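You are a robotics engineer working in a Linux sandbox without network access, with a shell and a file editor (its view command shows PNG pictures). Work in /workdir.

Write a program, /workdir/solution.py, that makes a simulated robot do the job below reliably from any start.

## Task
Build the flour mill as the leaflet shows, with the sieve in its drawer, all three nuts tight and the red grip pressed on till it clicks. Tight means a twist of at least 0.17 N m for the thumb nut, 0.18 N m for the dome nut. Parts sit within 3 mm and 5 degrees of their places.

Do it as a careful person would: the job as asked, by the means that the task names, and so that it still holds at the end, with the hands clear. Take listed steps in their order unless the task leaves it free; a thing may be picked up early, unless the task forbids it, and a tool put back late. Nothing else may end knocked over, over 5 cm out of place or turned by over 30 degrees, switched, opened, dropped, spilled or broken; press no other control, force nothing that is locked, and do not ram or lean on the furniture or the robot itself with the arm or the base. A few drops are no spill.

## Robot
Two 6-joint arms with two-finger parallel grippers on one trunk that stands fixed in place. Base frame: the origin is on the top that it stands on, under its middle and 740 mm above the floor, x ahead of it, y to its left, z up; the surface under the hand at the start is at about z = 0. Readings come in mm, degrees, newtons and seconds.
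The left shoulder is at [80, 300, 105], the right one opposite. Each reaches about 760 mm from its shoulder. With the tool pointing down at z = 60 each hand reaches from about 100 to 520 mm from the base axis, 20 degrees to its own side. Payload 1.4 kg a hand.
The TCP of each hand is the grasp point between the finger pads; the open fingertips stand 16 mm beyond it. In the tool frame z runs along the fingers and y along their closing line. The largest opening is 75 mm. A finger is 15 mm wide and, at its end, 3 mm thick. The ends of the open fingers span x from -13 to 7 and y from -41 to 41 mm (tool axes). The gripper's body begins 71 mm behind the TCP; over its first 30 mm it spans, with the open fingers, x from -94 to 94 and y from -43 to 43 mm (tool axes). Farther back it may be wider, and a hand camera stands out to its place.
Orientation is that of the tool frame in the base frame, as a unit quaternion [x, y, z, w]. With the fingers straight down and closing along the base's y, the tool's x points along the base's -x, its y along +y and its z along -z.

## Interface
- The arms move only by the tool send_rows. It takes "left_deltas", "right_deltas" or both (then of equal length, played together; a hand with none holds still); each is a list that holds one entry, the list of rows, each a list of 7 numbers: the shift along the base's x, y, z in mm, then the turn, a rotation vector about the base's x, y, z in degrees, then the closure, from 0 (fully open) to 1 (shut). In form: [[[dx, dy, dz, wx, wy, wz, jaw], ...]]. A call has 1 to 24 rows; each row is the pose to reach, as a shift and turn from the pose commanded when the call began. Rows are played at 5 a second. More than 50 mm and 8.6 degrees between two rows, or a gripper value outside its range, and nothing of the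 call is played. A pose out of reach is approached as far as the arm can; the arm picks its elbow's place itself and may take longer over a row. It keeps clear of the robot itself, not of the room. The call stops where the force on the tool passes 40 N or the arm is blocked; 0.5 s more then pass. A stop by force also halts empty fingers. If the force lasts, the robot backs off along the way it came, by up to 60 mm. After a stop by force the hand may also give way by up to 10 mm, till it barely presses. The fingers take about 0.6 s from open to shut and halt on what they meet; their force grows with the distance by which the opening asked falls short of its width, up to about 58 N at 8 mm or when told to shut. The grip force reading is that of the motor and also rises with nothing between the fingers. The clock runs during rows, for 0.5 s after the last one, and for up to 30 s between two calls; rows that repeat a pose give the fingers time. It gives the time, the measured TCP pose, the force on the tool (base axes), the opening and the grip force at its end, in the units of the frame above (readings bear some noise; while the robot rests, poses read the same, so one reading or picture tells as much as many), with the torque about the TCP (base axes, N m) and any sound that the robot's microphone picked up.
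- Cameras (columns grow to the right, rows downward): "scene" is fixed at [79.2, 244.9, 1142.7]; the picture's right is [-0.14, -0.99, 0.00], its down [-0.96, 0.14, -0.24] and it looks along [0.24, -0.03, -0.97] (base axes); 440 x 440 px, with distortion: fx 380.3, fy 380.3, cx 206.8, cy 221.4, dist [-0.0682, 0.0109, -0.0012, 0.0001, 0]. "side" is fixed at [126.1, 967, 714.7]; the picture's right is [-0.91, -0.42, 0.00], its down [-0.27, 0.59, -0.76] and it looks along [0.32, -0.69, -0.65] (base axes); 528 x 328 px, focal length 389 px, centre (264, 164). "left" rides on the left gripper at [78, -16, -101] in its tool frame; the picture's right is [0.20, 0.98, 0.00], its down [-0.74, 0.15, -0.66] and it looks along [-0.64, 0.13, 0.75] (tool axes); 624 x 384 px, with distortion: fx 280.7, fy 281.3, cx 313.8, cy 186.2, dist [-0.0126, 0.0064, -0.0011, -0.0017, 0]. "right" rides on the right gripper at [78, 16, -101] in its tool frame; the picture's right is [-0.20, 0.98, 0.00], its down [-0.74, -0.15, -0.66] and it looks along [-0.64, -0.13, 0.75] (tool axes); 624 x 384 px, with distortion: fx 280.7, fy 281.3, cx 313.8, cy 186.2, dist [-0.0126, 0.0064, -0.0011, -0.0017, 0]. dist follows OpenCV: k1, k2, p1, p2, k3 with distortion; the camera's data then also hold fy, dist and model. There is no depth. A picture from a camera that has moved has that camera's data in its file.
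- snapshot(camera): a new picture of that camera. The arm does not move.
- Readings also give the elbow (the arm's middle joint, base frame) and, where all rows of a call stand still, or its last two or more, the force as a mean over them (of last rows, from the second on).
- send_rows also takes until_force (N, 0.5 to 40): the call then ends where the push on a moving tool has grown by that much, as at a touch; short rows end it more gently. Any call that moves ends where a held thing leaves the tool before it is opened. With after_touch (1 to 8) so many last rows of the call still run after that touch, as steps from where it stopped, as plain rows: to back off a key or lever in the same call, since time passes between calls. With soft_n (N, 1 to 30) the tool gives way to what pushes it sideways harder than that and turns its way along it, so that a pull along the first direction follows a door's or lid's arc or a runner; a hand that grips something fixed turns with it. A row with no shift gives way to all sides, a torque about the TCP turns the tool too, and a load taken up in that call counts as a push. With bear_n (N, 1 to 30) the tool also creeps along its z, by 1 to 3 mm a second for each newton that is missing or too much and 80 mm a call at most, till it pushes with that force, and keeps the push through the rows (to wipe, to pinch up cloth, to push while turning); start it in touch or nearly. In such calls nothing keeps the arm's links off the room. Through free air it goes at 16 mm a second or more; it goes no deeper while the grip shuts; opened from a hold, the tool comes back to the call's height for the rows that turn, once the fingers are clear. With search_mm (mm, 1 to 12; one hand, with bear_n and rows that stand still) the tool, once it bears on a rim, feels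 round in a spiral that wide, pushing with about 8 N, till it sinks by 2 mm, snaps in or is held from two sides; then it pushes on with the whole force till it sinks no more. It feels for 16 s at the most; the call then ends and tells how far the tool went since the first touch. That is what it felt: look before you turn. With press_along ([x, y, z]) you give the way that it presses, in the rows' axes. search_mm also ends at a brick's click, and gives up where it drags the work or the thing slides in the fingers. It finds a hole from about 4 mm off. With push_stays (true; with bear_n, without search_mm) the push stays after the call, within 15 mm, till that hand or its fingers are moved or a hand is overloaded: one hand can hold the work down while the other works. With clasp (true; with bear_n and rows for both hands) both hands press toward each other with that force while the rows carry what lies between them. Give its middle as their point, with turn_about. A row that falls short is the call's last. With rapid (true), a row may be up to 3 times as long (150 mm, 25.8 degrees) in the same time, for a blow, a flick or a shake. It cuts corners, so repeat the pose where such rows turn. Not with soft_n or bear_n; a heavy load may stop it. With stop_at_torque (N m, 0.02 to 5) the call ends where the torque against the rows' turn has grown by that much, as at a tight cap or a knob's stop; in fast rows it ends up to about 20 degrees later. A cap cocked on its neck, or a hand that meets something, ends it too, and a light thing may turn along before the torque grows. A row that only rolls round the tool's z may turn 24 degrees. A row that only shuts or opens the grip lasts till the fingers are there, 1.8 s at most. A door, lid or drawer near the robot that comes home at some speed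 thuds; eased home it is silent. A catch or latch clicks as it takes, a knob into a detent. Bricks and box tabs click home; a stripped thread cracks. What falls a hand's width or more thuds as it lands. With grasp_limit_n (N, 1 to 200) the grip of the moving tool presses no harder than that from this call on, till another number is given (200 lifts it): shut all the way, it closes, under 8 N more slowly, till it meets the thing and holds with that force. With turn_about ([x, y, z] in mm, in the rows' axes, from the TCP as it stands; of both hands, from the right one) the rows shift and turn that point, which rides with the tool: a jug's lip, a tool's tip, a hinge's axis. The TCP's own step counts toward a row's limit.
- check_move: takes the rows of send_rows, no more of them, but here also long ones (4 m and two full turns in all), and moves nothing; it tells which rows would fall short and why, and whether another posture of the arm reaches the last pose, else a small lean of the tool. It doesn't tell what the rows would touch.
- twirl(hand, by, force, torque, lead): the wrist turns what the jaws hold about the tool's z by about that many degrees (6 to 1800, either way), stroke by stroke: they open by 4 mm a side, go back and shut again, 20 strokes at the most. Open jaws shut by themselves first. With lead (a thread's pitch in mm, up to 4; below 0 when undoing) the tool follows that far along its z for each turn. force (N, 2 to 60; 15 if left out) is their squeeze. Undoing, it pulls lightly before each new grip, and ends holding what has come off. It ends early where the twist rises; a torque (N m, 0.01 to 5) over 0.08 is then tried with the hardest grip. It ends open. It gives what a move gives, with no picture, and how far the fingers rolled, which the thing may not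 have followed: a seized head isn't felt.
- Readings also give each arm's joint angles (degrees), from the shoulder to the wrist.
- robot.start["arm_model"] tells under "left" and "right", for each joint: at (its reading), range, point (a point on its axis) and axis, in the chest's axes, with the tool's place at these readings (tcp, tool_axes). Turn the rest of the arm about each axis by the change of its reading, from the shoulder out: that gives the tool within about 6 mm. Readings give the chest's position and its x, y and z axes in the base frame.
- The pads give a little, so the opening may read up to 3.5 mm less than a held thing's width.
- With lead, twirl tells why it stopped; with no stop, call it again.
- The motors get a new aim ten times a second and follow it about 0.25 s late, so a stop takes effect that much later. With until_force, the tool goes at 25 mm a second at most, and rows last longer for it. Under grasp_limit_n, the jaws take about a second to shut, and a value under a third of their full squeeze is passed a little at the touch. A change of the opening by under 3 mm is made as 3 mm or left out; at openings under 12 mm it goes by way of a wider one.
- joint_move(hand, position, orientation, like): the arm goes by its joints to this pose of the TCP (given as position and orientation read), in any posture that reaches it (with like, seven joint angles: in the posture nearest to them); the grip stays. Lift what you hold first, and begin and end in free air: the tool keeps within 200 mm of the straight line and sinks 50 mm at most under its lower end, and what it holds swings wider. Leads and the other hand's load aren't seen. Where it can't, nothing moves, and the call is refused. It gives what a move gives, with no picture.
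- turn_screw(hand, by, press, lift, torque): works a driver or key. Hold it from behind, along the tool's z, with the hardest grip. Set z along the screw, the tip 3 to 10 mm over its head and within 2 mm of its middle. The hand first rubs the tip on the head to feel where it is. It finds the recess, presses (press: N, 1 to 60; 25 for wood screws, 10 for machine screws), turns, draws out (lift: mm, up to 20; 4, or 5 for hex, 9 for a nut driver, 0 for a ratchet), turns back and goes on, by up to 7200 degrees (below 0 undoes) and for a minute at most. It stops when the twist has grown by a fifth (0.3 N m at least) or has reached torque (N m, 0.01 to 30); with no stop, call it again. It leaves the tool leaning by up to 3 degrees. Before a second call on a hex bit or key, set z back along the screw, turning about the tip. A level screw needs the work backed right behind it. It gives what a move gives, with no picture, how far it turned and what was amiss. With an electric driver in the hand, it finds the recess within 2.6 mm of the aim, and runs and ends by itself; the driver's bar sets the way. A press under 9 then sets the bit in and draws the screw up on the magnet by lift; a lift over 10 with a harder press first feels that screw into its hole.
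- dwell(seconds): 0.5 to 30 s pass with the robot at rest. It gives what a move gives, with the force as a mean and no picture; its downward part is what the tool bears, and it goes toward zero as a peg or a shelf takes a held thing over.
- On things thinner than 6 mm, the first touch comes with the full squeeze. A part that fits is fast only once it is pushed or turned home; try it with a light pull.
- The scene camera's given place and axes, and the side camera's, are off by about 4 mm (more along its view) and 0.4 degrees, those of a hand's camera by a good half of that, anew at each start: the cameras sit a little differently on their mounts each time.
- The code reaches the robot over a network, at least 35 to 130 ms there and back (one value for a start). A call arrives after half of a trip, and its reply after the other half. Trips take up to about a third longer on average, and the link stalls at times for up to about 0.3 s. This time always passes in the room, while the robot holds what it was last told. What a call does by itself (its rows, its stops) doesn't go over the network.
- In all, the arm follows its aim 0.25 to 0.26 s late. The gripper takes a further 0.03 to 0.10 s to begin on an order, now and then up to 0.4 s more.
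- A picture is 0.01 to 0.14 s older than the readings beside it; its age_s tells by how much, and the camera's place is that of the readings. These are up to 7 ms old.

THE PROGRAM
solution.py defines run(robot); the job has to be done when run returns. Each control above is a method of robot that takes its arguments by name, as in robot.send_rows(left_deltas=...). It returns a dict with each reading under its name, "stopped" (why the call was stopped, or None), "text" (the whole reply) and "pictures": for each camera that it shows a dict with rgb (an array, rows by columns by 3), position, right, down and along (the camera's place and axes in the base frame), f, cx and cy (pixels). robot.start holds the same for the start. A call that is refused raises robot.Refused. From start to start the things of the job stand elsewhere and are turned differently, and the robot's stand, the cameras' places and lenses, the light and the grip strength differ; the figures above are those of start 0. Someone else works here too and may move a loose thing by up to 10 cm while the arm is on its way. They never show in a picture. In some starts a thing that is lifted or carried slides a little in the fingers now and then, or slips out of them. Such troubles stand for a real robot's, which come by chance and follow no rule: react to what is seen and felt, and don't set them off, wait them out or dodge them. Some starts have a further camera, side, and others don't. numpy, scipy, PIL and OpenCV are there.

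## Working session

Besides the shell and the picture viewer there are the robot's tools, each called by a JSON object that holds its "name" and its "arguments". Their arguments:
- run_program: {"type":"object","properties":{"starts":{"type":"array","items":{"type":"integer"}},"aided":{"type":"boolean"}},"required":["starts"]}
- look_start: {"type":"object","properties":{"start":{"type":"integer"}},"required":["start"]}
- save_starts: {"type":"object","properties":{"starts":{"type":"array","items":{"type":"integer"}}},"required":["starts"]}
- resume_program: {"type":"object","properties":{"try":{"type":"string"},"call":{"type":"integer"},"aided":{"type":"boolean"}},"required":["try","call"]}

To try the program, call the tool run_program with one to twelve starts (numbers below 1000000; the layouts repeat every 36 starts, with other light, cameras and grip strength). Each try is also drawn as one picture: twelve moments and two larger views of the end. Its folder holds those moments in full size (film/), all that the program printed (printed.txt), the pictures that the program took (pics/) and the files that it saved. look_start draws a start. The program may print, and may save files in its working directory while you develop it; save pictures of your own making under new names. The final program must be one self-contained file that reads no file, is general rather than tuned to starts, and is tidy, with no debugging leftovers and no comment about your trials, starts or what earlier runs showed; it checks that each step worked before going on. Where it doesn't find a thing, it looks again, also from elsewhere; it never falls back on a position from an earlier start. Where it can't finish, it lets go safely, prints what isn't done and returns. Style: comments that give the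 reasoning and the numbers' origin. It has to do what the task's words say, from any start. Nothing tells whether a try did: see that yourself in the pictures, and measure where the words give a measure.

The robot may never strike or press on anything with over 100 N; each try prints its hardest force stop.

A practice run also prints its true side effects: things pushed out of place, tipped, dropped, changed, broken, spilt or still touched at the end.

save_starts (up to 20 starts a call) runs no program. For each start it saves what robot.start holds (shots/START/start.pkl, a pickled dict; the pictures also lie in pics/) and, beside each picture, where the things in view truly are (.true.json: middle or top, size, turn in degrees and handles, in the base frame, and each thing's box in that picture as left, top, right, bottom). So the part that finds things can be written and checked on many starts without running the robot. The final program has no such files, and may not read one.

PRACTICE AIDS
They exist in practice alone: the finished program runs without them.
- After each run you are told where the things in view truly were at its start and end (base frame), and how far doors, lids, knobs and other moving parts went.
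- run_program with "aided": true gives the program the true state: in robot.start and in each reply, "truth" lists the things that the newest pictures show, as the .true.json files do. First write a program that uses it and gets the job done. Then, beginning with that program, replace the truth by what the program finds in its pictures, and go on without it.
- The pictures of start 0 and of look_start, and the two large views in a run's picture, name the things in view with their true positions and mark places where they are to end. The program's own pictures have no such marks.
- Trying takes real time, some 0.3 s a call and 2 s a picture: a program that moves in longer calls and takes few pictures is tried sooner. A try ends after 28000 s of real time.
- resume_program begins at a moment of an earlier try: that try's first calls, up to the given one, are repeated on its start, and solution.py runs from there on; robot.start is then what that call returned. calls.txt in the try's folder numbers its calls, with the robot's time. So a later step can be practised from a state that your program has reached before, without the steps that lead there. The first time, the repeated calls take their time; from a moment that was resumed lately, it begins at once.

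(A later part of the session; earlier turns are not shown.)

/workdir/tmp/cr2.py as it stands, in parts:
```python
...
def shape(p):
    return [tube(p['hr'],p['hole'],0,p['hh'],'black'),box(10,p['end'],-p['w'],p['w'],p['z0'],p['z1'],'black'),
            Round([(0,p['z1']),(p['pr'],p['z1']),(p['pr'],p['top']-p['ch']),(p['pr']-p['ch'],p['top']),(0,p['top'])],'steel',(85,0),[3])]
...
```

{"name": "run_program", "arguments": {"starts": [434,438,443,445,451,455,456,463,466]}}

```text
start 434: the program ran to its end; ended at 1499 s after 972 calls; force stops 0; side effects: none; picture: runs/061_start434/film.png
truly, at the start (base frame, mm): mill case middle [390.0, 35.0, 85.0], turned -90.0 degrees; flour drawer middle [261.0, 215.0, 24.0], turned -176.0 degrees; flour sieve middle [397.0, 230.0, 10.0], turned -89.0 degrees; mill shaft middle [471.0, -128.0, 72.0], turned -94.0 degrees; grinding cone middle [176.0, 1.0, 13.0], turned 177.0 degrees; grinding ring middle [251.0, -93.0, 14.0], turned 39.0 degrees; mill hopper middle [438.0, -276.0, 23.0], turned -78.0 degrees; pillar middle [359.0, -120.0, 41.0], turned -94.0 degrees; pillar middle [415.0, -124.0, 41.0], turned -94.0 degrees; bridge bar middle [331.0, 349.0, 5.0], turned 162.0 degrees; bearing bush middle [109.0, -6.0, 9.0], turned 165.0 degrees; copper spacer middle [332.0, -264.0, 5.0], turned 1.0 degrees; crank middle [535.0, 362.0, 12.0], turned 1.0 degrees; thumb nut middle [244.0, -5.0, 6.0], turned -169.0 degrees; thumb nut middle [247.0, -205.0, 6.0], turned 102.0 degrees; dome nut middle [277.0, 72.0, 12.0], turned -112.0 degrees
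truly, at the end (base frame, mm): mill case middle [396.0, 54.0, 85.0], turned -169.0 degrees; flour drawer middle [392.0, 74.0, 36.0], turned -169.0 degrees; flour sieve middle [394.0, 63.0, 46.0], turned -169.0 degrees; mill shaft middle [396.0, 54.0, 132.0], turned -26.0 degrees; grinding cone middle [396.0, 54.0, 100.0], turned -107.0 degrees; grinding ring middle [396.0, 54.0, 88.0], turned 21.0 degrees; mill hopper middle [397.0, 55.0, 117.0], turned -20.0 degrees; pillar middle [342.0, 44.0, 110.0], turned -70.0 degrees; pillar middle [451.0, 65.0, 110.0], turned -111.0 degrees; bridge bar middle [397.0, 54.0, 151.0], turned -168.0 degrees; bearing bush middle [396.0, 54.0, 156.0], turned -108.0 degrees; copper spacer middle [395.0, 55.0, 172.0], turned 141.0 degrees; crank middle [355.0, 45.0, 189.0], turned -168.0 degrees; thumb nut middle [341.0, 43.0, 162.0], turned -170.0 degrees; thumb nut middle [451.0, 65.0, 162.0], turned 123.0 degrees; dome nut middle [396.0, 54.0, 200.0], turned -96.0 degrees
The mill is built.

start 438: the program ran to its end; ended at 1812 s after 1151 calls; force stops 0; side effects: none; picture: runs/061_start438/film.png
truly, at the start (base frame, mm): mill case middle [420.0, 32.0, 85.0], turned -88.0 degrees; flour drawer middle [186.0, 149.0, 24.0], turned 135.0 degrees; flour sieve middle [427.0, 182.0, 10.0], turned 81.0 degrees; mill shaft middle [471.0, -102.0, 72.0], turned -89.0 degrees; grinding cone middle [425.0, -207.0, 13.0], turned -139.0 degrees; grinding ring middle [126.0, -14.0, 14.0], turned -98.0 degrees; mill hopper middle [536.0, -281.0, 23.0], turned 109.0 degrees; pillar middle [359.0, -104.0, 41.0], turned -89.0 degrees; pillar middle [415.0, -103.0, 41.0], turned -89.0 degrees; bridge bar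 middle [258.0, 313.0, 5.0], turned -1.0 degrees; bearing bush middle [259.0, -65.0, 9.0], turned 9.0 degrees; copper spacer middle [307.0, 25.0, 5.0], turned -173.0 degrees; crank middle [498.0, 310.0, 12.0], turned 137.0 degrees; thumb nut middle [164.0, -85.0, 6.0], turned 22.0 degrees; thumb nut middle [326.0, -164.0, 6.0], turned 47.0 degrees; dome nut middle [358.0, -216.0, 12.0], turned -142.0 degrees
truly, at the end (base frame, mm): mill case middle [386.0, 145.0, 85.0], turned -71.0 degrees; flour drawer middle [367.0, 137.0, 36.0], turned -71.0 degrees; flour sieve middle [378.0, 142.0, 46.0], turned 109.0 degrees; mill shaft middle [386.0, 144.0, 133.0], turned -76.0 degrees; grinding cone middle [386.0, 145.0, 100.0], turned -142.0 degrees; grinding ring middle [386.0, 145.0, 88.0], turned 25.0 degrees; mill hopper middle [386.0, 146.0, 117.0], turned -144.0 degrees; pillar middle [404.0, 92.0, 110.0], turned -64.0 degrees; pillar middle [369.0, 198.0, 110.0], turned -58.0 degrees; bridge bar middle [386.0, 145.0, 151.0], turned -71.0 degrees; bearing bush middle [386.0, 144.0, 156.0], turned 4.0 degrees; copper spacer middle [387.0, 144.0, 172.0], turned -142.0 degrees; crank middle [400.0, 105.0, 188.0], turned -71.0 degrees; thumb nut middle [368.0, 198.0, 162.0], turned 44.0 degrees; thumb nut middle [404.0, 92.0, 162.0], turned 79.0 degrees; dome nut middle [387.0, 144.0, 200.0], turned 174.0 degrees
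Trying again: the sieve does not go on.
Trying again: the sieve does not go on.
Trying again: the sieve does not go on.
Trying again: the sieve does not go on.
Trying again: the cone does not go on.
The mill is built.

start 443: the program ran to its end; ended at 1273 s after 844 calls; force stops 0; side effects: none; picture: runs/061_start443/film.png
truly, at the start (base frame, mm): mill case middle [318.0, 160.0, 85.0], turned -90.0 degrees; flour drawer middle [303.0, 319.0, 24.0], turned -84.0 degrees; flour sieve middle [460.0, 315.0, 10.0], turned -90.0 degrees; mill shaft middle [471.0, -32.0, 72.0], turned -92.0 degrees; grinding cone middle [290.0, -20.0, 13.0], turned -86.0 degrees; grinding ring middle [121.0, 114.0, 14.0], turned -21.0 degrees; mill hopper middle [453.0, -168.0, 23.0], turned 155.0 degrees; pillar middle [359.0, -29.0, 41.0], turned -92.0 degrees; pillar middle [415.0, -30.0, 41.0], turned -92.0 degrees; bridge bar middle [189.0, 418.0, 5.0], turned 0.0 degrees; bearing bush middle [486.0, 74.0, 9.0], turned 7.0 degrees; copper spacer middle [165.0, -147.0, 5.0], turned 138.0 degrees; crank middle [463.0, 434.0, 12.0], turned 57.0 degrees; thumb nut middle [469.0, 211.0, 6.0], turned -124.0 degrees; thumb nut middle [415.0, 49.0, 6.0], turned 73.0 degrees; dome nut middle [275.0, 35.0, 12.0], turned -123.0 degrees
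truly, at the end (base frame, mm): mill case middle [352.0, 144.0, 85.0], turned -163.0 degrees; flour drawer middle [346.0, 163.0, 36.0], turned -163.0 degrees; flour sieve middle [350.0, 153.0, 46.0], turned -163.0 degrees; mill shaft middle [352.0, 144.0, 133.0], turned -26.0 degrees; grinding cone middle [352.0, 144.0, 100.0], turned -40.0 degrees; grinding ring middle [352.0, 143.0, 88.0], turned 26.0 degrees; mill hopper middle [353.0, 143.0, 117.0], turned 140.0 degrees; pillar middle [299.0, 128.0, 110.0], turned -77.0 degrees; pillar middle [406.0, 160.0, 110.0], turned -75.0 degrees; bridge bar middle [353.0, 144.0, 151.0], turned 17.0 degrees; bearing bush middle [352.0, 144.0, 156.0], turned -58.0 degrees; copper spacer middle [352.0, 144.0, 172.0], turned -98.0 degrees; crank middle [312.0, 131.0, 188.0], turned -163.0 degrees; thumb nut middle [406.0, 160.0, 162.0], turned -108.0 degrees; thumb nut middle [299.0, 128.0, 162.0], turned 0.0 degrees; dome nut middle [351.0, 144.0, 200.0], turned -177.0 degrees
The mill is built.

start 445: the program ran to its end; ended at 1302 s after 834 calls; force stops 0; side effects: none; picture: runs/061_start445/film.png
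truly, at the start (base frame, mm): mill case middle [389.0, 351.0, 85.0], turned -111.0 degrees; flour drawer middle [181.0, 463.0, 24.0], turned -84.0 degrees; flour sieve middle [416.0, 546.0, 10.0], turned -2.0 degrees; mill shaft middle [471.0, 200.0, 72.0], turned -90.0 degrees; grinding cone middle [244.0, 110.0, 13.0], turned 117.0 degrees; grinding ring middle [529.0, 66.0, 14.0], turned 60.0 degrees; mill hopper middle [214.0, 298.0, 23.0], turned 32.0 degrees; pillar middle [359.0, 200.0, 41.0], turned -90.0 degrees; pillar middle [415.0, 200.0, 41.0], turned -90.0 degrees; bridge bar middle [230.0, 638.0, 5.0], turned -149.0 degrees; bearing bush middle [425.0, 58.0, 9.0], turned -134.0 degrees; copper spacer middle [460.0, -18.0, 5.0], turned 78.0 degrees; crank middle [461.0, 662.0, 12.0], turned 42.0 degrees; thumb nut middle [361.0, 96.0, 6.0], turned 36.0 degrees; thumb nut middle [103.0, 59.0, 6.0], turned -66.0 degrees; dome nut middle [302.0, 109.0, 12.0], turned -86.0 degrees
truly, at the end (base frame, mm): mill case middle [375.0, 351.0, 85.0], turned -127.0 degrees; flour drawer middle [358.0, 364.0, 36.0], turned -127.0 degrees; flour sieve middle [367.0, 357.0, 46.0], turned 53.0 degrees; mill shaft middle [374.0, 351.0, 133.0], turned 134.0 degrees; grinding cone middle [374.0, 351.0, 100.0], turned -17.0 degrees; grinding ring middle [375.0, 352.0, 88.0], turned 8.0 degrees; mill hopper middle [374.0, 352.0, 117.0], turned 26.0 degrees; pillar middle [341.0, 307.0, 110.0], turned -53.0 degrees; pillar middle [409.0, 396.0, 110.0], turned -65.0 degrees; bridge bar middle [375.0, 351.0, 151.0], turned -127.0 degrees; bearing bush middle [374.0, 351.0, 156.0], turned -112.0 degrees; copper spacer middle [373.0, 350.0, 172.0], turned 17.0 degrees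; crank middle [348.0, 316.0, 188.0], turned -127.0 degrees; thumb nut middle [341.0, 307.0, 162.0], turned 42.0 degrees; thumb nut middle [408.0, 396.0, 162.0], turned 29.0 degrees; dome nut middle [373.0, 350.0, 200.0], turned 126.0 degrees
Trying again: the drawer is not where it was.
The mill is built.

start 451: the program ran to its end; ended at 1537 s after 986 calls; force stops 0; side effects: none; picture: runs/061_start451/film.png
truly, at the start (base frame, mm): mill case middle [395.0, 153.0, 85.0], turned -177.0 degrees; flour drawer middle [205.0, 310.0, 24.0], turned 95.0 degrees; flour sieve middle [439.0, 320.0, 10.0], turned 74.0 degrees; mill shaft middle [459.0, 13.0, 72.0], turned -70.0 degrees; grinding cone middle [90.0, -102.0, 13.0], turned 166.0 degrees; grinding ring middle [240.0, -47.0, 14.0], turned -96.0 degrees; mill hopper middle [501.0, -189.0, 23.0], turned -94.0 degrees; pillar middle [354.0, -26.0, 41.0], turned -70.0 degrees; pillar middle [407.0, -6.0, 41.0], turned -70.0 degrees; bridge bar middle [195.0, 443.0, 5.0], turned 152.0 degrees; bearing bush middle [267.0, 123.0, 9.0], turned 95.0 degrees; copper spacer middle [291.0, -211.0, 5.0], turned -7.0 degrees; crank middle [507.0, 432.0, 12.0], turned 27.0 degrees; thumb nut middle [184.0, 168.0, 6.0], turned -32.0 degrees; thumb nut middle [138.0, -5.0, 6.0], turned -47.0 degrees; dome nut middle [119.0, 62.0, 12.0], turned 110.0 degrees
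truly, at the end (base frame, mm): mill case middle [387.0, 154.0, 85.0], turned -174.0 degrees; flour drawer middle [386.0, 175.0, 36.0], turned -174.0 degrees; flour sieve middle [386.0, 163.0, 46.0], turned 6.0 degrees; mill shaft middle [386.0, 154.0, 133.0], turned 25.0 degrees; grinding cone middle [386.0, 154.0, 100.0], turned -52.0 degrees; grinding ring middle [386.0, 154.0, 88.0], turned -89.0 degrees; mill hopper middle [386.0, 154.0, 117.0], turned -29.0 degrees; pillar middle [331.0, 148.0, 110.0], turned -24.0 degrees; pillar middle [442.0, 160.0, 110.0], turned -35.0 degrees; bridge bar middle [386.0, 154.0, 151.0], turned -173.0 degrees; bearing bush middle [386.0, 155.0, 156.0], turned 51.0 degrees; copper spacer middle [385.0, 154.0, 172.0], turned 150.0 degrees; crank middle [343.0, 151.0, 188.0], turned -175.0 degrees; thumb nut middle [331.0, 148.0, 162.0], turned -74.0 degrees; thumb nut middle [442.0, 160.0, 162.0], turned -13.0 degrees; dome nut middle [384.0, 155.0, 200.0], turned -134.0 degrees
Trying again: no room for the hand.
Trying again: no room for the hand.
Trying again: no room for the hand.
Trying again: no room for the hand.
Trying again: the hopper is not where it was.
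Trying again: the hopper is not between the fingers.
Trying again: the hopper is not between the fingers.
The mill is built.

start 455: the program ran to its end; ended at 1458 s after 920 calls; force stops 0; side effects: none; picture: runs/061_start455/film.png
truly, at the start (base frame, mm): mill case middle [378.0, 32.0, 85.0], turned -88.0 degrees; flour drawer middle [306.0, 238.0, 24.0], turned -89.0 degrees; flour sieve middle [466.0, 329.0, 10.0], turned 114.0 degrees; mill shaft middle [471.0, -121.0, 72.0], turned -105.0 degrees; grinding cone middle [231.0, -7.0, 13.0], turned 178.0 degrees; grinding ring middle [203.0, 92.0, 14.0], turned 52.0 degrees; mill hopper middle [495.0, -268.0, 23.0], turned 112.0 degrees; pillar middle [362.0, -92.0, 41.0], turned -105.0 degrees; pillar middle [417.0, -107.0, 41.0], turned -105.0 degrees; bridge bar middle [165.0, 255.0, 5.0], turned 61.0 degrees; bearing bush middle [303.0, -204.0, 9.0], turned -148.0 degrees; copper spacer middle [339.0, -276.0, 5.0], turned -153.0 degrees; crank middle [294.0, 341.0, 12.0], turned 13.0 degrees; thumb nut middle [244.0, -260.0, 6.0], turned -141.0 degrees; thumb nut middle [401.0, -227.0, 6.0], turned 109.0 degrees; dome nut middle [266.0, -129.0, 12.0], turned 63.0 degrees
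truly, at the end (base frame, mm): mill case middle [377.0, 73.0, 85.0], turned -169.0 degrees; flour drawer middle [374.0, 93.0, 36.0], turned -169.0 degrees; flour sieve middle [377.0, 82.0, 46.0], turned 11.0 degrees; mill shaft middle [376.0, 72.0, 133.0], turned -18.0 degrees; grinding cone middle [376.0, 72.0, 100.0], turned -131.0 degrees; grinding ring middle [376.0, 73.0, 88.0], turned 77.0 degrees; mill hopper middle [377.0, 74.0, 117.0], turned 170.0 degrees; pillar middle [321.0, 63.0, 110.0], turned -80.0 degrees; pillar middle [431.0, 83.0, 110.0], turned -125.0 degrees; bridge bar middle [377.0, 72.0, 151.0], turned 11.0 degrees; bearing bush middle [376.0, 72.0, 156.0], turned -124.0 degrees; copper spacer middle [375.0, 72.0, 172.0], turned 0.0 degrees; crank middle [334.0, 63.0, 188.0], turned -168.0 degrees; thumb nut middle [322.0, 62.0, 162.0], turned -135.0 degrees; thumb nut middle [432.0, 83.0, 162.0], turned 97.0 degrees; dome nut middle [375.0, 72.0, 200.0], turned 110.0 degrees
Trying again: the dome nut does not go on.
The mill is built.

start 456: the program ran to its end; ended at 1528 s after 938 calls; force stops 0; side effects: none; picture: runs/061_start456/film.png
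truly, at the start (base frame, mm): mill case middle [316.0, 58.0, 85.0], turned -91.0 degrees; flour drawer middle [306.0, 252.0, 24.0], turned -84.0 degrees; flour sieve middle [460.0, 215.0, 10.0], turned -90.0 degrees; mill shaft middle [344.0, -108.0, 72.0], turned -90.0 degrees; grinding cone middle [217.0, -241.0, 13.0], turned 115.0 degrees; grinding ring middle [123.0, 50.0, 14.0], turned 164.0 degrees; mill hopper middle [489.0, -236.0, 23.0], turned -103.0 degrees; pillar middle [232.0, -107.0, 41.0], turned -90.0 degrees; pillar middle [288.0, -108.0, 41.0], turned -90.0 degrees; bridge bar middle [186.0, 192.0, 5.0], turned -91.0 degrees; bearing bush middle [451.0, 72.0, 9.0], turned 111.0 degrees; copper spacer middle [488.0, 21.0, 5.0], turned -147.0 degrees; crank middle [489.0, 329.0, 12.0], turned 135.0 degrees; thumb nut middle [337.0, -202.0, 6.0], turned 29.0 degrees; thumb nut middle [403.0, -177.0, 6.0], turned 125.0 degrees; dome nut middle [386.0, -286.0, 12.0], turned -124.0 degrees
truly, at the end (base frame, mm): mill case middle [302.0, 55.0, 85.0], turned -175.0 degrees; flour drawer middle [301.0, 75.0, 36.0], turned -175.0 degrees; flour sieve middle [302.0, 64.0, 46.0], turned -175.0 degrees; mill shaft middle [301.0, 55.0, 133.0], turned -157.0 degrees; grinding cone middle [302.0, 55.0, 100.0], turned 21.0 degrees; grinding ring middle [302.0, 55.0, 88.0], turned 154.0 degrees; mill hopper middle [302.0, 56.0, 117.0], turned -51.0 degrees; pillar middle [247.0, 49.0, 110.0], turned -55.0 degrees; pillar middle [358.0, 60.0, 110.0], turned -100.0 degrees; bridge bar middle [302.0, 55.0, 151.0], turned 6.0 degrees; bearing bush middle [301.0, 55.0, 156.0], turned 141.0 degrees; copper spacer middle [301.0, 55.0, 172.0], turned -172.0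 degrees; crank middle [259.0, 51.0, 188.0], turned -176.0 degrees; thumb nut middle [358.0, 60.0, 162.0], turned 17.0 degrees; thumb nut middle [246.0, 49.0, 162.0], turned 86.0 degrees; dome nut middle [300.0, 55.0, 200.0], turned 151.0 degrees
Trying again: the drawer does not go into the case.
Trying again: the grip is not where it was.
The mill is built.

start 463: the program ran to its end; ended at 1351 s after 859 calls; force stops 0; side effects: none; picture: runs/061_start463/film.png
truly, at the start (base frame, mm): mill case middle [408.0, 273.0, 85.0], turned 94.0 degrees; flour drawer middle [189.0, 144.0, 24.0], turned -26.0 degrees; flour sieve middle [489.0, 436.0, 10.0], turned 57.0 degrees; mill shaft middle [474.0, 23.0, 72.0], turned -100.0 degrees; grinding cone middle [146.0, -182.0, 13.0], turned 1.0 degrees; grinding ring middle [281.0, -99.0, 14.0], turned 86.0 degrees; mill hopper middle [397.0, -109.0, 23.0], turned 49.0 degrees; pillar middle [364.0, 43.0, 41.0], turned -100.0 degrees; pillar middle [419.0, 33.0, 41.0], turned -100.0 degrees; bridge bar middle [268.0, 412.0, 5.0], turned -3.0 degrees; bearing bush middle [285.0, -17.0, 9.0], turned 167.0 degrees; copper spacer middle [64.0, 100.0, 5.0], turned 96.0 degrees; crank middle [251.0, 316.0, 12.0], turned 90.0 degrees; thumb nut middle [192.0, -95.0, 6.0], turned -21.0 degrees; thumb nut middle [199.0, -6.0, 6.0], turned 155.0 degrees; dome nut middle [228.0, -208.0, 12.0], turned 32.0 degrees
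truly, at the end (base frame, mm): mill case middle [409.0, 274.0, 85.0], turned -43.0 degrees; flour drawer middle [395.0, 259.0, 36.0], turned -43.0 degrees; flour sieve middle [403.0, 267.0, 46.0], turned -43.0 degrees; mill shaft middle [409.0, 273.0, 133.0], turned -24.0 degrees; grinding cone middle [409.0, 274.0, 100.0], turned 180.0 degrees; grinding ring middle [409.0, 274.0, 88.0], turned -168.0 degrees; mill hopper middle [409.0, 273.0, 117.0], turned 97.0 degrees; pillar middle [449.0, 235.0, 110.0], turned -38.0 degrees; pillar middle [368.0, 312.0, 110.0], turned -78.0 degrees; bridge bar middle [408.0, 274.0, 151.0], turned -43.0 degrees; bearing bush middle [408.0, 273.0, 156.0], turned -118.0 degrees; copper spacer middle [409.0, 273.0, 172.0], turned -81.0 degrees; crank middle [439.0, 244.0, 188.0], turned -43.0 degrees; thumb nut middle [368.0, 312.0, 162.0], turned 27.0 degrees; thumb nut middle [450.0, 236.0, 162.0], turned 174.0 degrees; dome nut middle [409.0, 272.0, 200.0], turned 89.0 degrees
Trying again: out of reach.
Trying again: the fingers missed the crank's pin.
The mill is built.

start 466: the program ran to its end; ended at 1429 s after 946 calls; force stops 0; side effects: none; picture: runs/061_start466/film.png
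truly, at the start (base frame, mm): mill case middle [415.0, 39.0, 85.0], turned 76.0 degrees; flour drawer middle [175.0, 192.0, 24.0], turned -1.0 degrees; flour sieve middle [384.0, 196.0, 10.0], turned -93.0 degrees; mill shaft middle [483.0, -121.0, 72.0], turned -95.0 degrees; grinding cone middle [252.0, -200.0, 13.0], turned -23.0 degrees; grinding ring middle [164.0, -127.0, 14.0], turned 90.0 degrees; mill hopper middle [462.0, -285.0, 23.0], turned -91.0 degrees; pillar middle [371.0, -110.0, 41.0], turned -95.0 degrees; pillar middle [427.0, -116.0, 41.0], turned -95.0 degrees; bridge bar middle [239.0, 317.0, 5.0], turned 2.0 degrees; bearing bush middle [281.0, 62.0, 9.0], turned -157.0 degrees; copper spacer middle [418.0, -205.0, 5.0], turned -125.0 degrees; crank middle [525.0, 306.0, 12.0], turned -5.0 degrees; thumb nut middle [591.0, -243.0, 6.0], turned 40.0 degrees; thumb nut middle [210.0, -41.0, 6.0], turned 152.0 degrees; dome nut middle [336.0, -210.0, 12.0], turned 131.0 degrees
truly, at the end (base frame, mm): mill case middle [388.0, 58.0, 85.0], turned 175.0 degrees; flour drawer middle [391.0, 79.0, 36.0], turned 175.0 degrees; flour sieve middle [391.0, 67.0, 46.0], turned -5.0 degrees; mill shaft middle [387.0, 59.0, 133.0], turned -148.0 degrees; grinding cone middle [388.0, 58.0, 100.0], turned -106.0 degrees; grinding ring middle [389.0, 58.0, 88.0], turned 85.0 degrees; mill hopper middle [388.0, 58.0, 117.0], turned -35.0 degrees; pillar middle [332.0, 63.0, 110.0], turned -63.0 degrees; pillar middle [443.0, 54.0, 110.0], turned -140.0 degrees; bridge bar middle [388.0, 58.0, 151.0], turned -5.0 degrees; bearing bush middle [387.0, 59.0, 156.0], turned 161.0 degrees; copper spacer middle [386.0, 59.0, 172.0], turned -168.0 degrees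; crank middle [344.0, 60.0, 188.0], turned 177.0 degrees; thumb nut middle [444.0, 53.0, 162.0], turned 51.0 degrees; thumb nut middle [332.0, 63.0, 162.0], turned 146.0 degrees; dome nut middle [386.0, 59.0, 200.0], turned 13.0 degrees
Trying again: the sieve is not where it was.
Trying again: the bridge has slipped out of the fingers.
The mill is built.
```

```bash
cd /workdir && cmp solution.py old/solution_060.py && echo same; ls runs/061_start434 runs/061_start434/film; for s in 434 438 443 445 451 455 456 463 466; do echo "== $s"; cat runs/061_start$s/printed.txt | tail -3; grep -ci "click" runs/061_start$s/calls.txt; grep -ci "thud\|crack" runs/061_start$s/calls.txt; done; tail -5 runs/061_start434/calls.txt | cut -c1-250
```

```text
same
runs/061_start434:
calls.txt
film
film.png
pics
printed.txt
solution.py

runs/061_start434/film:
00_0s.png
01_45s.png
02_119s.png
03_169s.png
04_238s.png
05_378s.png
06_523s.png
07_808s.png
08_947s.png
09_1107s.png
10_1365s.png
11_1499s.png
== 434
The mill is built.
0
0
== 438
Trying again: the sieve does not go on.
Trying again: the cone does not go on.
The mill is built.
0
0
== 443
The mill is built.
0
0
== 445
Trying again: the drawer is not where it was.
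The mill is built.
0
0
== 451
Trying again: the hopper is not between the fingers.
Trying again: the hopper is not between the fingers.
The mill is built.
0
0
== 455
Trying again: the dome nut does not go on.
The mill is built.
0
0
== 456
Trying again: the drawer does not go into the case.
Trying again: the grip is not where it was.
The mill is built.
0
0
== 463
Trying again: out of reach.
Trying again: the fingers missed the crank's pin.
The mill is built.
0
0
== 466
Trying again: the sieve is not where it was.
Trying again: the bridge has slipped out of the fingers.
The mill is built.
0
0
968 1491.8 s send_rows
969 1491.8 s snapshot
970 1493.5 s send_rows
971 1499.4 s send_rows
972 1499.4 s snapshot
```

View /workdir/runs/061_start466/film.png

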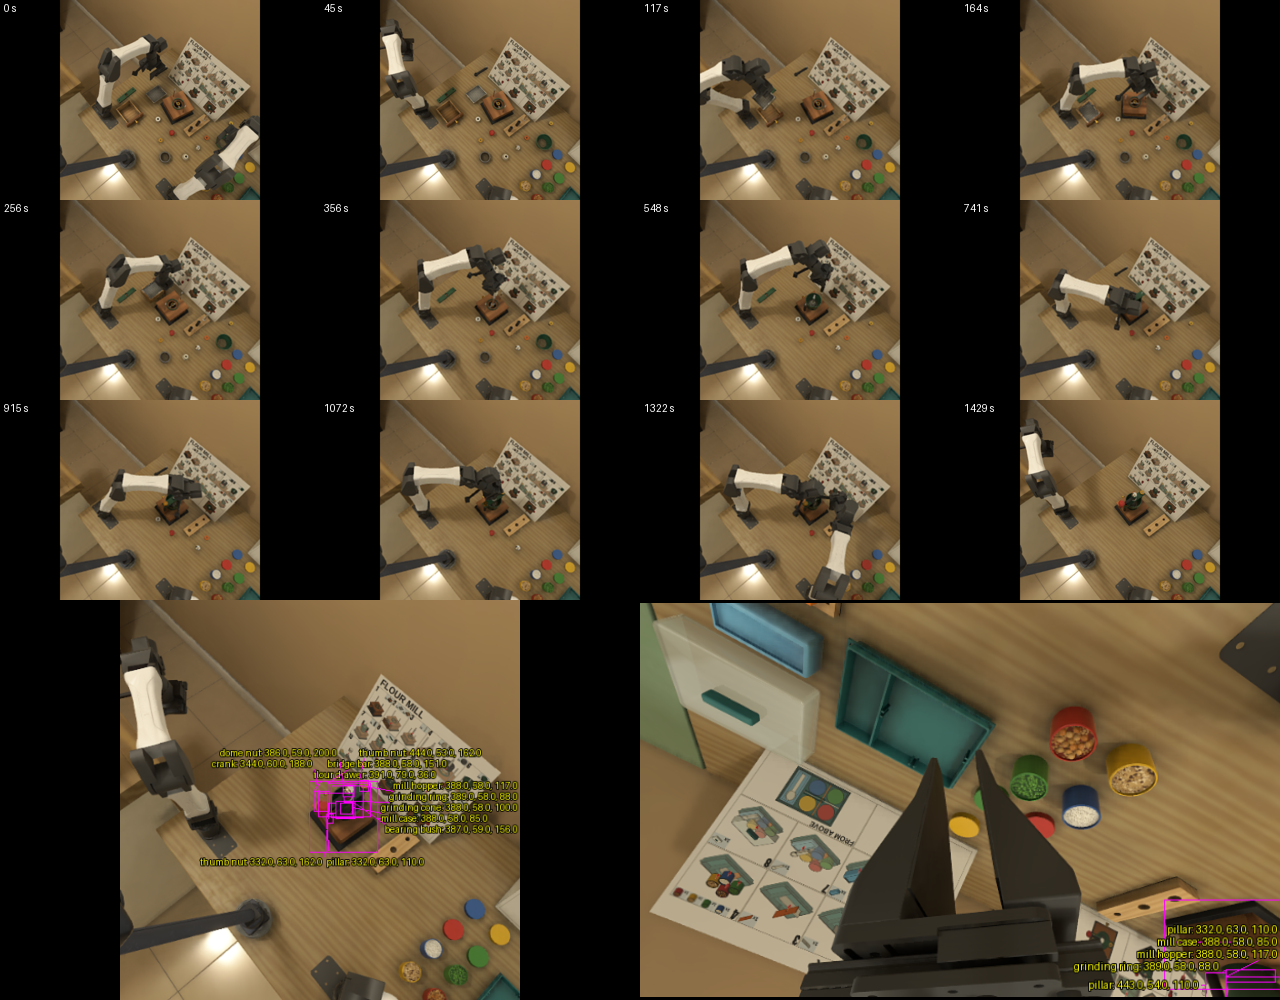

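```bash
cd /workdir && python - <<'E'
import glob, cv2, numpy as np
ims=[]
for s in [434,438,443,445,451,455,456,463,466]:
    f=sorted(glob.glob(f'runs/061_start{s}/pics/*_left.png'), key=lambda p:int(p.split('/')[-1].split('_')[0]))[-1]
    im=cv2.imread(f); cv2.putText(im,str(s),(8,28),0,1,(0,255,255),2); ims.append(im); print(f)
cv2.imwrite('tmp/end061.png',np.vstack([np.hstack(ims[i:i+3]) for i in (0,3,6)]))
E
grep -n -i "click" solution.py; grep -n -i "TIGHT" solution.py | head -30; grep -n -B25 -A8 "The mill is built" solution.py
```

```text
runs/061_start434/pics/1027_left.png
runs/061_start438/pics/1208_left.png
runs/061_start443/pics/896_left.png
runs/061_start445/pics/886_left.png
runs/061_start451/pics/1039_left.png
runs/061_start455/pics/974_left.png
runs/061_start456/pics/950_left.png
runs/061_start463/pics/912_left.png
runs/061_start466/pics/1000_left.png
3026:    world.heard, clicked = "", False
3028:        if arm.held and not clicked:
3030:            clicked = "snap" in world.heard or "click" in world.heard
3034:    if not clicked and grip.local[2, 3] > GRIP_SEAT.z + 0.8:
3035:        raise Trouble("the grip has not clicked")
2711:SNUG, TIGHT = 0.11, 0.24  # N m: the first firm rise, and a third over the twist that is asked for
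2712:FINGER_TIGHT = 36  # degrees from snug to where the fingers slip on the nut, at about 0.35 N m
2799:    """Run a nut that sits on its thread down to its seat and tighten it. Before each stroke, attend
2825:            spanner.twist(FINGER_TIGHT)
2826:            turn, tight = spanner.twist(20, TIGHT)
2827:            stops = stops + 1 if tight else 0
2828:            if tight and turn < 14 or stops > 1:  # the soft wrist alone gives by 10 to 16 degrees at this twist
2830:    raise Trouble(f"the {nut.kind} does not get tight")
2833:def tighten_thumb_nut(world, nut, seat):
2937:def tighten_dome_nut(world):
2978:    """The leaflet shows the crank along the bridge, to the right. The tight nut turns it there."""
3245:            yield f"tightening the {seat.kind}", part(tighten_thumb_nut, nut=thing, seat=seat)
3248:    yield "tightening the dome nut", tighten_dome_nut
3271-            if not search(world, thing):
3272-                show(world, thing, True)
3273-
3274-
3275-def insist(world, step):
3276-    """Do a step, trying again where it goes wrong."""
3277-    for attempt in range(ATTEMPTS):
3278-        world.attempt = attempt
3279-        try:
3280-            return step(world)
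3281-        except SETBACKS as trouble:
3282-            if attempt == ATTEMPTS - 1:
3283-                raise
3284-            print(f"Trying again: {trouble}.")
3285-            with contextlib.suppress(*SETBACKS):
3286-                recover(world, trouble)
3287-
3288-
3289-def run(robot):
3290-    world = World(robot)
3291-    todo = list(steps(world))
3292-    try:
3293-        while todo:
3294-            insist(world, todo[0][1])
3295-            del todo[0]
3296:        print("The mill is built.")
3297-    except SETBACKS as trouble:
3298-        print(f"Giving up: {trouble}. Not done: {', '.join(name for name, _ in todo)}.")
3299-        clear_hands(world)
3300-    for arm in world.arms.values():
3301-        with contextlib.suppress(*SETBACKS):
3302-            if arm.held:
3303-                set_aside(arm)
3304-        with contextlib.suppress(*SETBACKS):
```

View /workdir/tmp/end061.png

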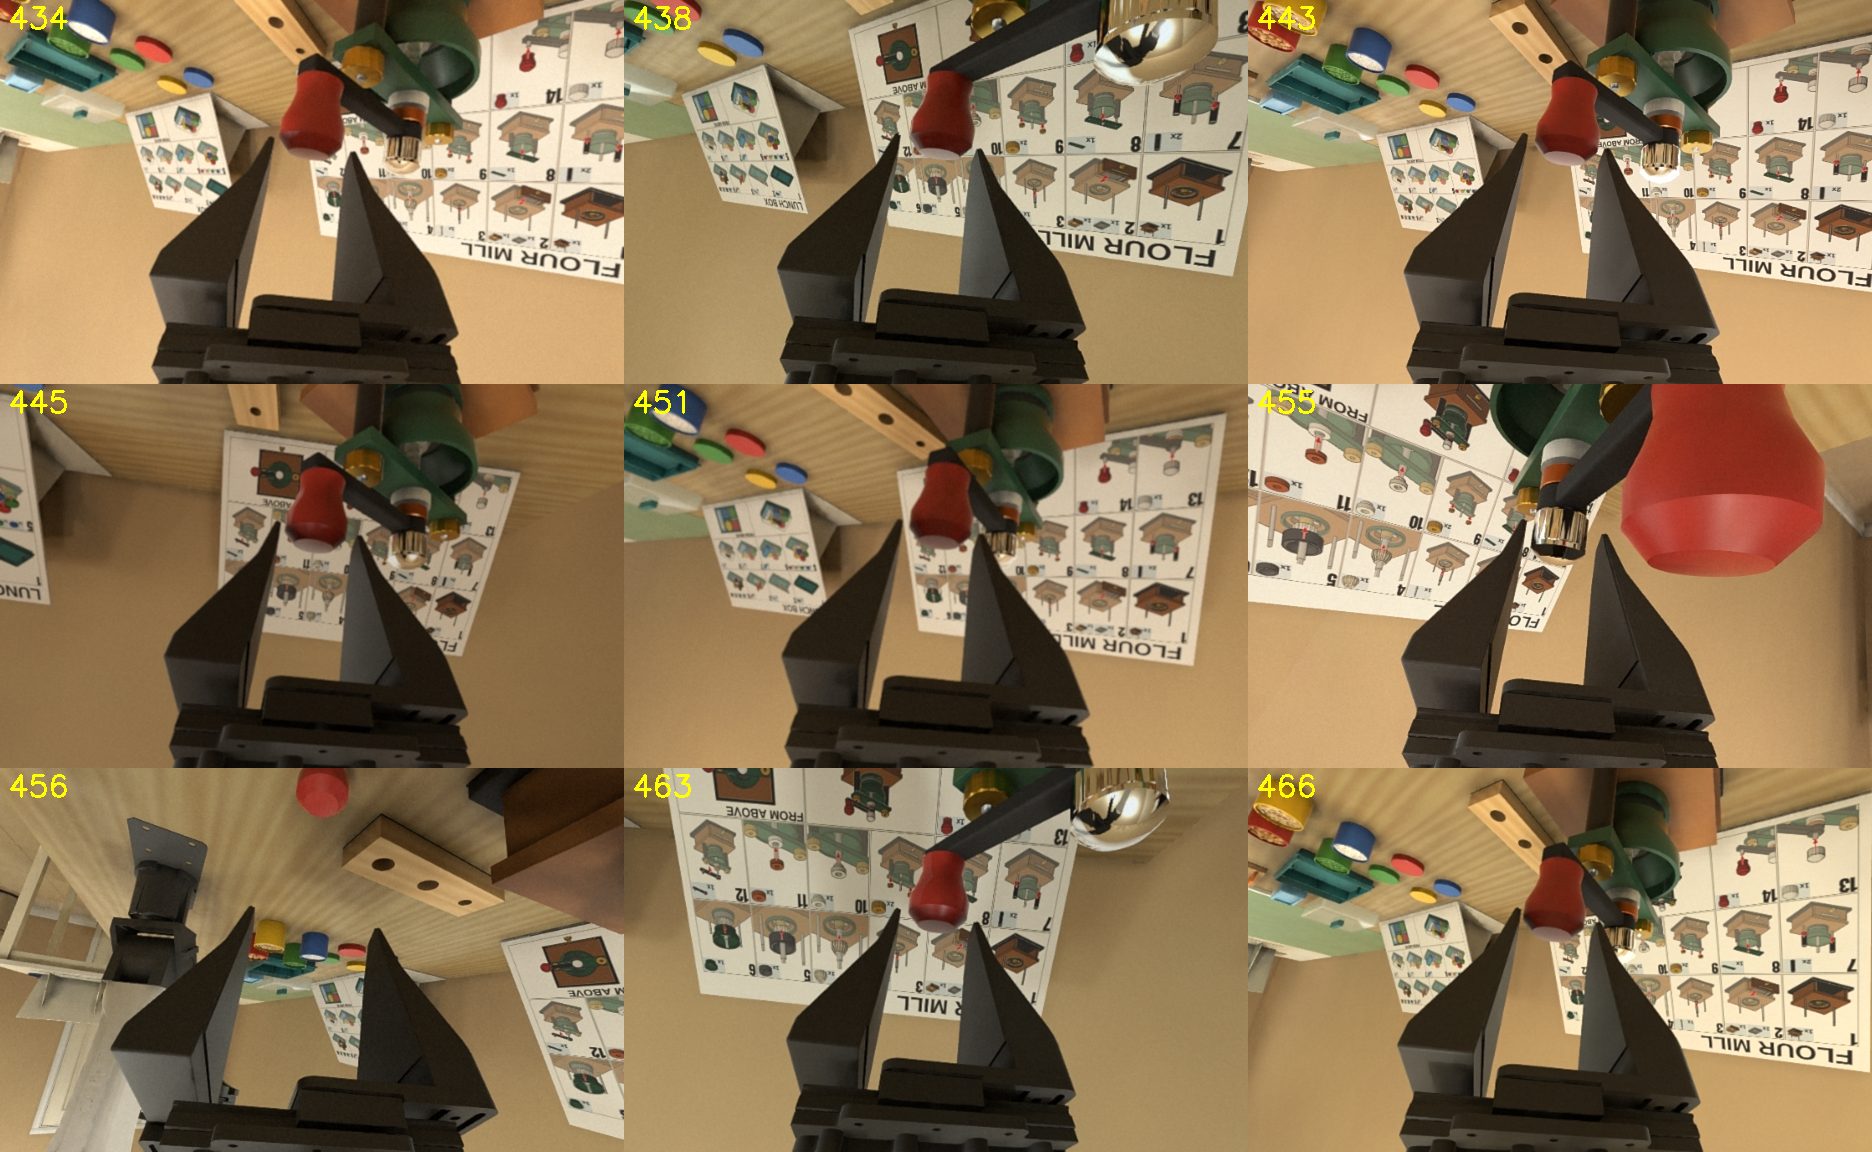

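```bash
cd /workdir && sed -n 3005,3045p solution.py; sed -n 2796,2832p solution.py
```

```text
        world.helper.park()
        arm.park()
        crank.put(case, seated(CRANK_SEAT, off), [0.8, 0.8, 0.5, 1, 1, 8])
        picture = world.snapshot()
        for kind in ("case", "bridge", "grip", "crank"):
            world.measure(picture, world.overhead, world.the(kind))
        off = yaw_of(crank.local)
        if abs(off) < 3:
            return
        spanner = Spanner(arm, world.the("dome nut"))
        spanner.approach()
        spanner.line_up()
        off -= spanner.twist(min(max(off, -30), 30))[0]
        arm.withdraw(30)
    raise Trouble("the crank does not point along the bridge")


def fit_grip(world):
    crank, grip = world.the("crank"), world.the("grip")
    arm, spin = bring(world, grip, GRIP_SEAT)
    aim, point = arm.aim_for(crank.pose @ seated(GRIP_SEAT, spin) @ inverse(grip.local)), grip.local[:3, 3]
    world.heard, clicked = "", False
    for force in (12, 18, 24, 30, 35):  # push fits take 6 to 30 N
        if arm.held and not clicked:
            arm.glide(arm.pressing(aim, point, -UP * force), 6)
            clicked = "snap" in world.heard or "click" in world.heard
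    arm.glide(aim, 8)
    crank.loosen([0, 0, 0, 0, 0, 3])  # it swings at the least push from the side
    let_go(arm, grip, GRIP_SEAT._replace(thread=0), spin)
    if not clicked and grip.local[2, 3] > GRIP_SEAT.z + 0.8:
        raise Trouble("the grip has not clicked")


# ----------------------------------------------------------------------------
# The building site. The case is slid to where the arms reach all of the work,
# and loose parts are taken out of its way and out of the drawer's lane.
# ----------------------------------------------------------------------------

LANE = Body([box(-64, 64, -235, -75, 0, 60, "lane")], 12.0)
MILL = Body(SHAPES["case"][:2] + [box(-68, 68, -44, 44, DECK, ROD_TOP, "mill"), box(-62, 62, -90, 62, 0, 62, "mill"),
                                  tube(14, 0, ROD_TOP, 212, "mill")], 10.0)


def screw_down(arm, nut, seat, attend=None):
    """Run a nut that sits on its thread down to its seat and tighten it. Before each stroke, attend
    is told how many millimetres are left."""
    spanner = Spanner(arm, nut)
    stroke = spanner.first - spanner.last

    def sink(turn):
        nut.turns += turn / 360
        nut.local = lifted(nut.local, -turn / 360 * seat.pitch)
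        nut.loosen([0, 0, 0.25, 0, 0, 0])

    spanner.approach()
    for n in range(int(16 * 360 / stroke)):
        if n % 3 == 0 or n % 2 == 0 and nut.local[2, 3] - seat.z < 2.2:
            spanner.line_up()
        left = nut.local[2, 3] - seat.z
        if attend:
            attend(left)
        # Pictures give the height to 2 mm, and counting the turns to one; near the seat, go by feel.
        if left > 2.2 and nut.turns < seat.thread / seat.pitch - 1.4:
            spanner.spin_down(6 if n < 3 else 0)  # some 3 N of push, till the thread has caught
            sink(stroke)
            continue
        turn, snug = spanner.twist(stroke, SNUG)
        sink(turn)
        stops = 0
        for _ in range(3 if snug else 0):
            spanner.twist(FINGER_TIGHT)
            turn, tight = spanner.twist(20, TIGHT)
            stops = stops + 1 if tight else 0
            if tight and turn < 14 or stops > 1:  # the soft wrist alone gives by 10 to 16 degrees at this twist
                return spanner
    raise Trouble(f"the {nut.kind} does not get tight")
```

```bash
cd /workdir && ls runs/061_start456/pics/*.png | sort -t/ -k4 -n | tail -16; python - <<'E'
import glob, cv2, numpy as np
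fs=sorted(glob.glob('runs/061_start456/pics/*.png'), key=lambda p:int(p.split('/')[-1].split('_')[0]))[-9:]
ims=[]
for f in fs:
    im=cv2.imread(f); c=np.zeros((440,624,3),np.uint8); c[:im.shape[0],:im.shape[1]]=im
    cv2.putText(c,f.split('/')[-1],(8,28),0,0.8,(0,255,255),2); ims.append(c)
cv2.imwrite('tmp/end061_456.png',np.vstack([np.hstack(ims[i:i+3]) for i in (0,3,6)]))
E
```

```text
runs/061_start456/pics/946_left.png
runs/061_start456/pics/950_left.png
runs/061_start456/pics/954_right.png
runs/061_start456/pics/955_scene.png
runs/061_start456/pics/957_right.png
runs/061_start456/pics/959_right.png
runs/061_start456/pics/962_right.png
runs/061_start456/pics/964_right.png
runs/061_start456/pics/966_right.png
runs/061_start456/pics/969_right.png
runs/061_start456/pics/971_right.png
runs/061_start456/pics/973_right.png
runs/061_start456/pics/975_right.png
runs/061_start456/pics/984_right.png
runs/061_start456/pics/991_right.png
runs/061_start456/pics/995_scene.png
```

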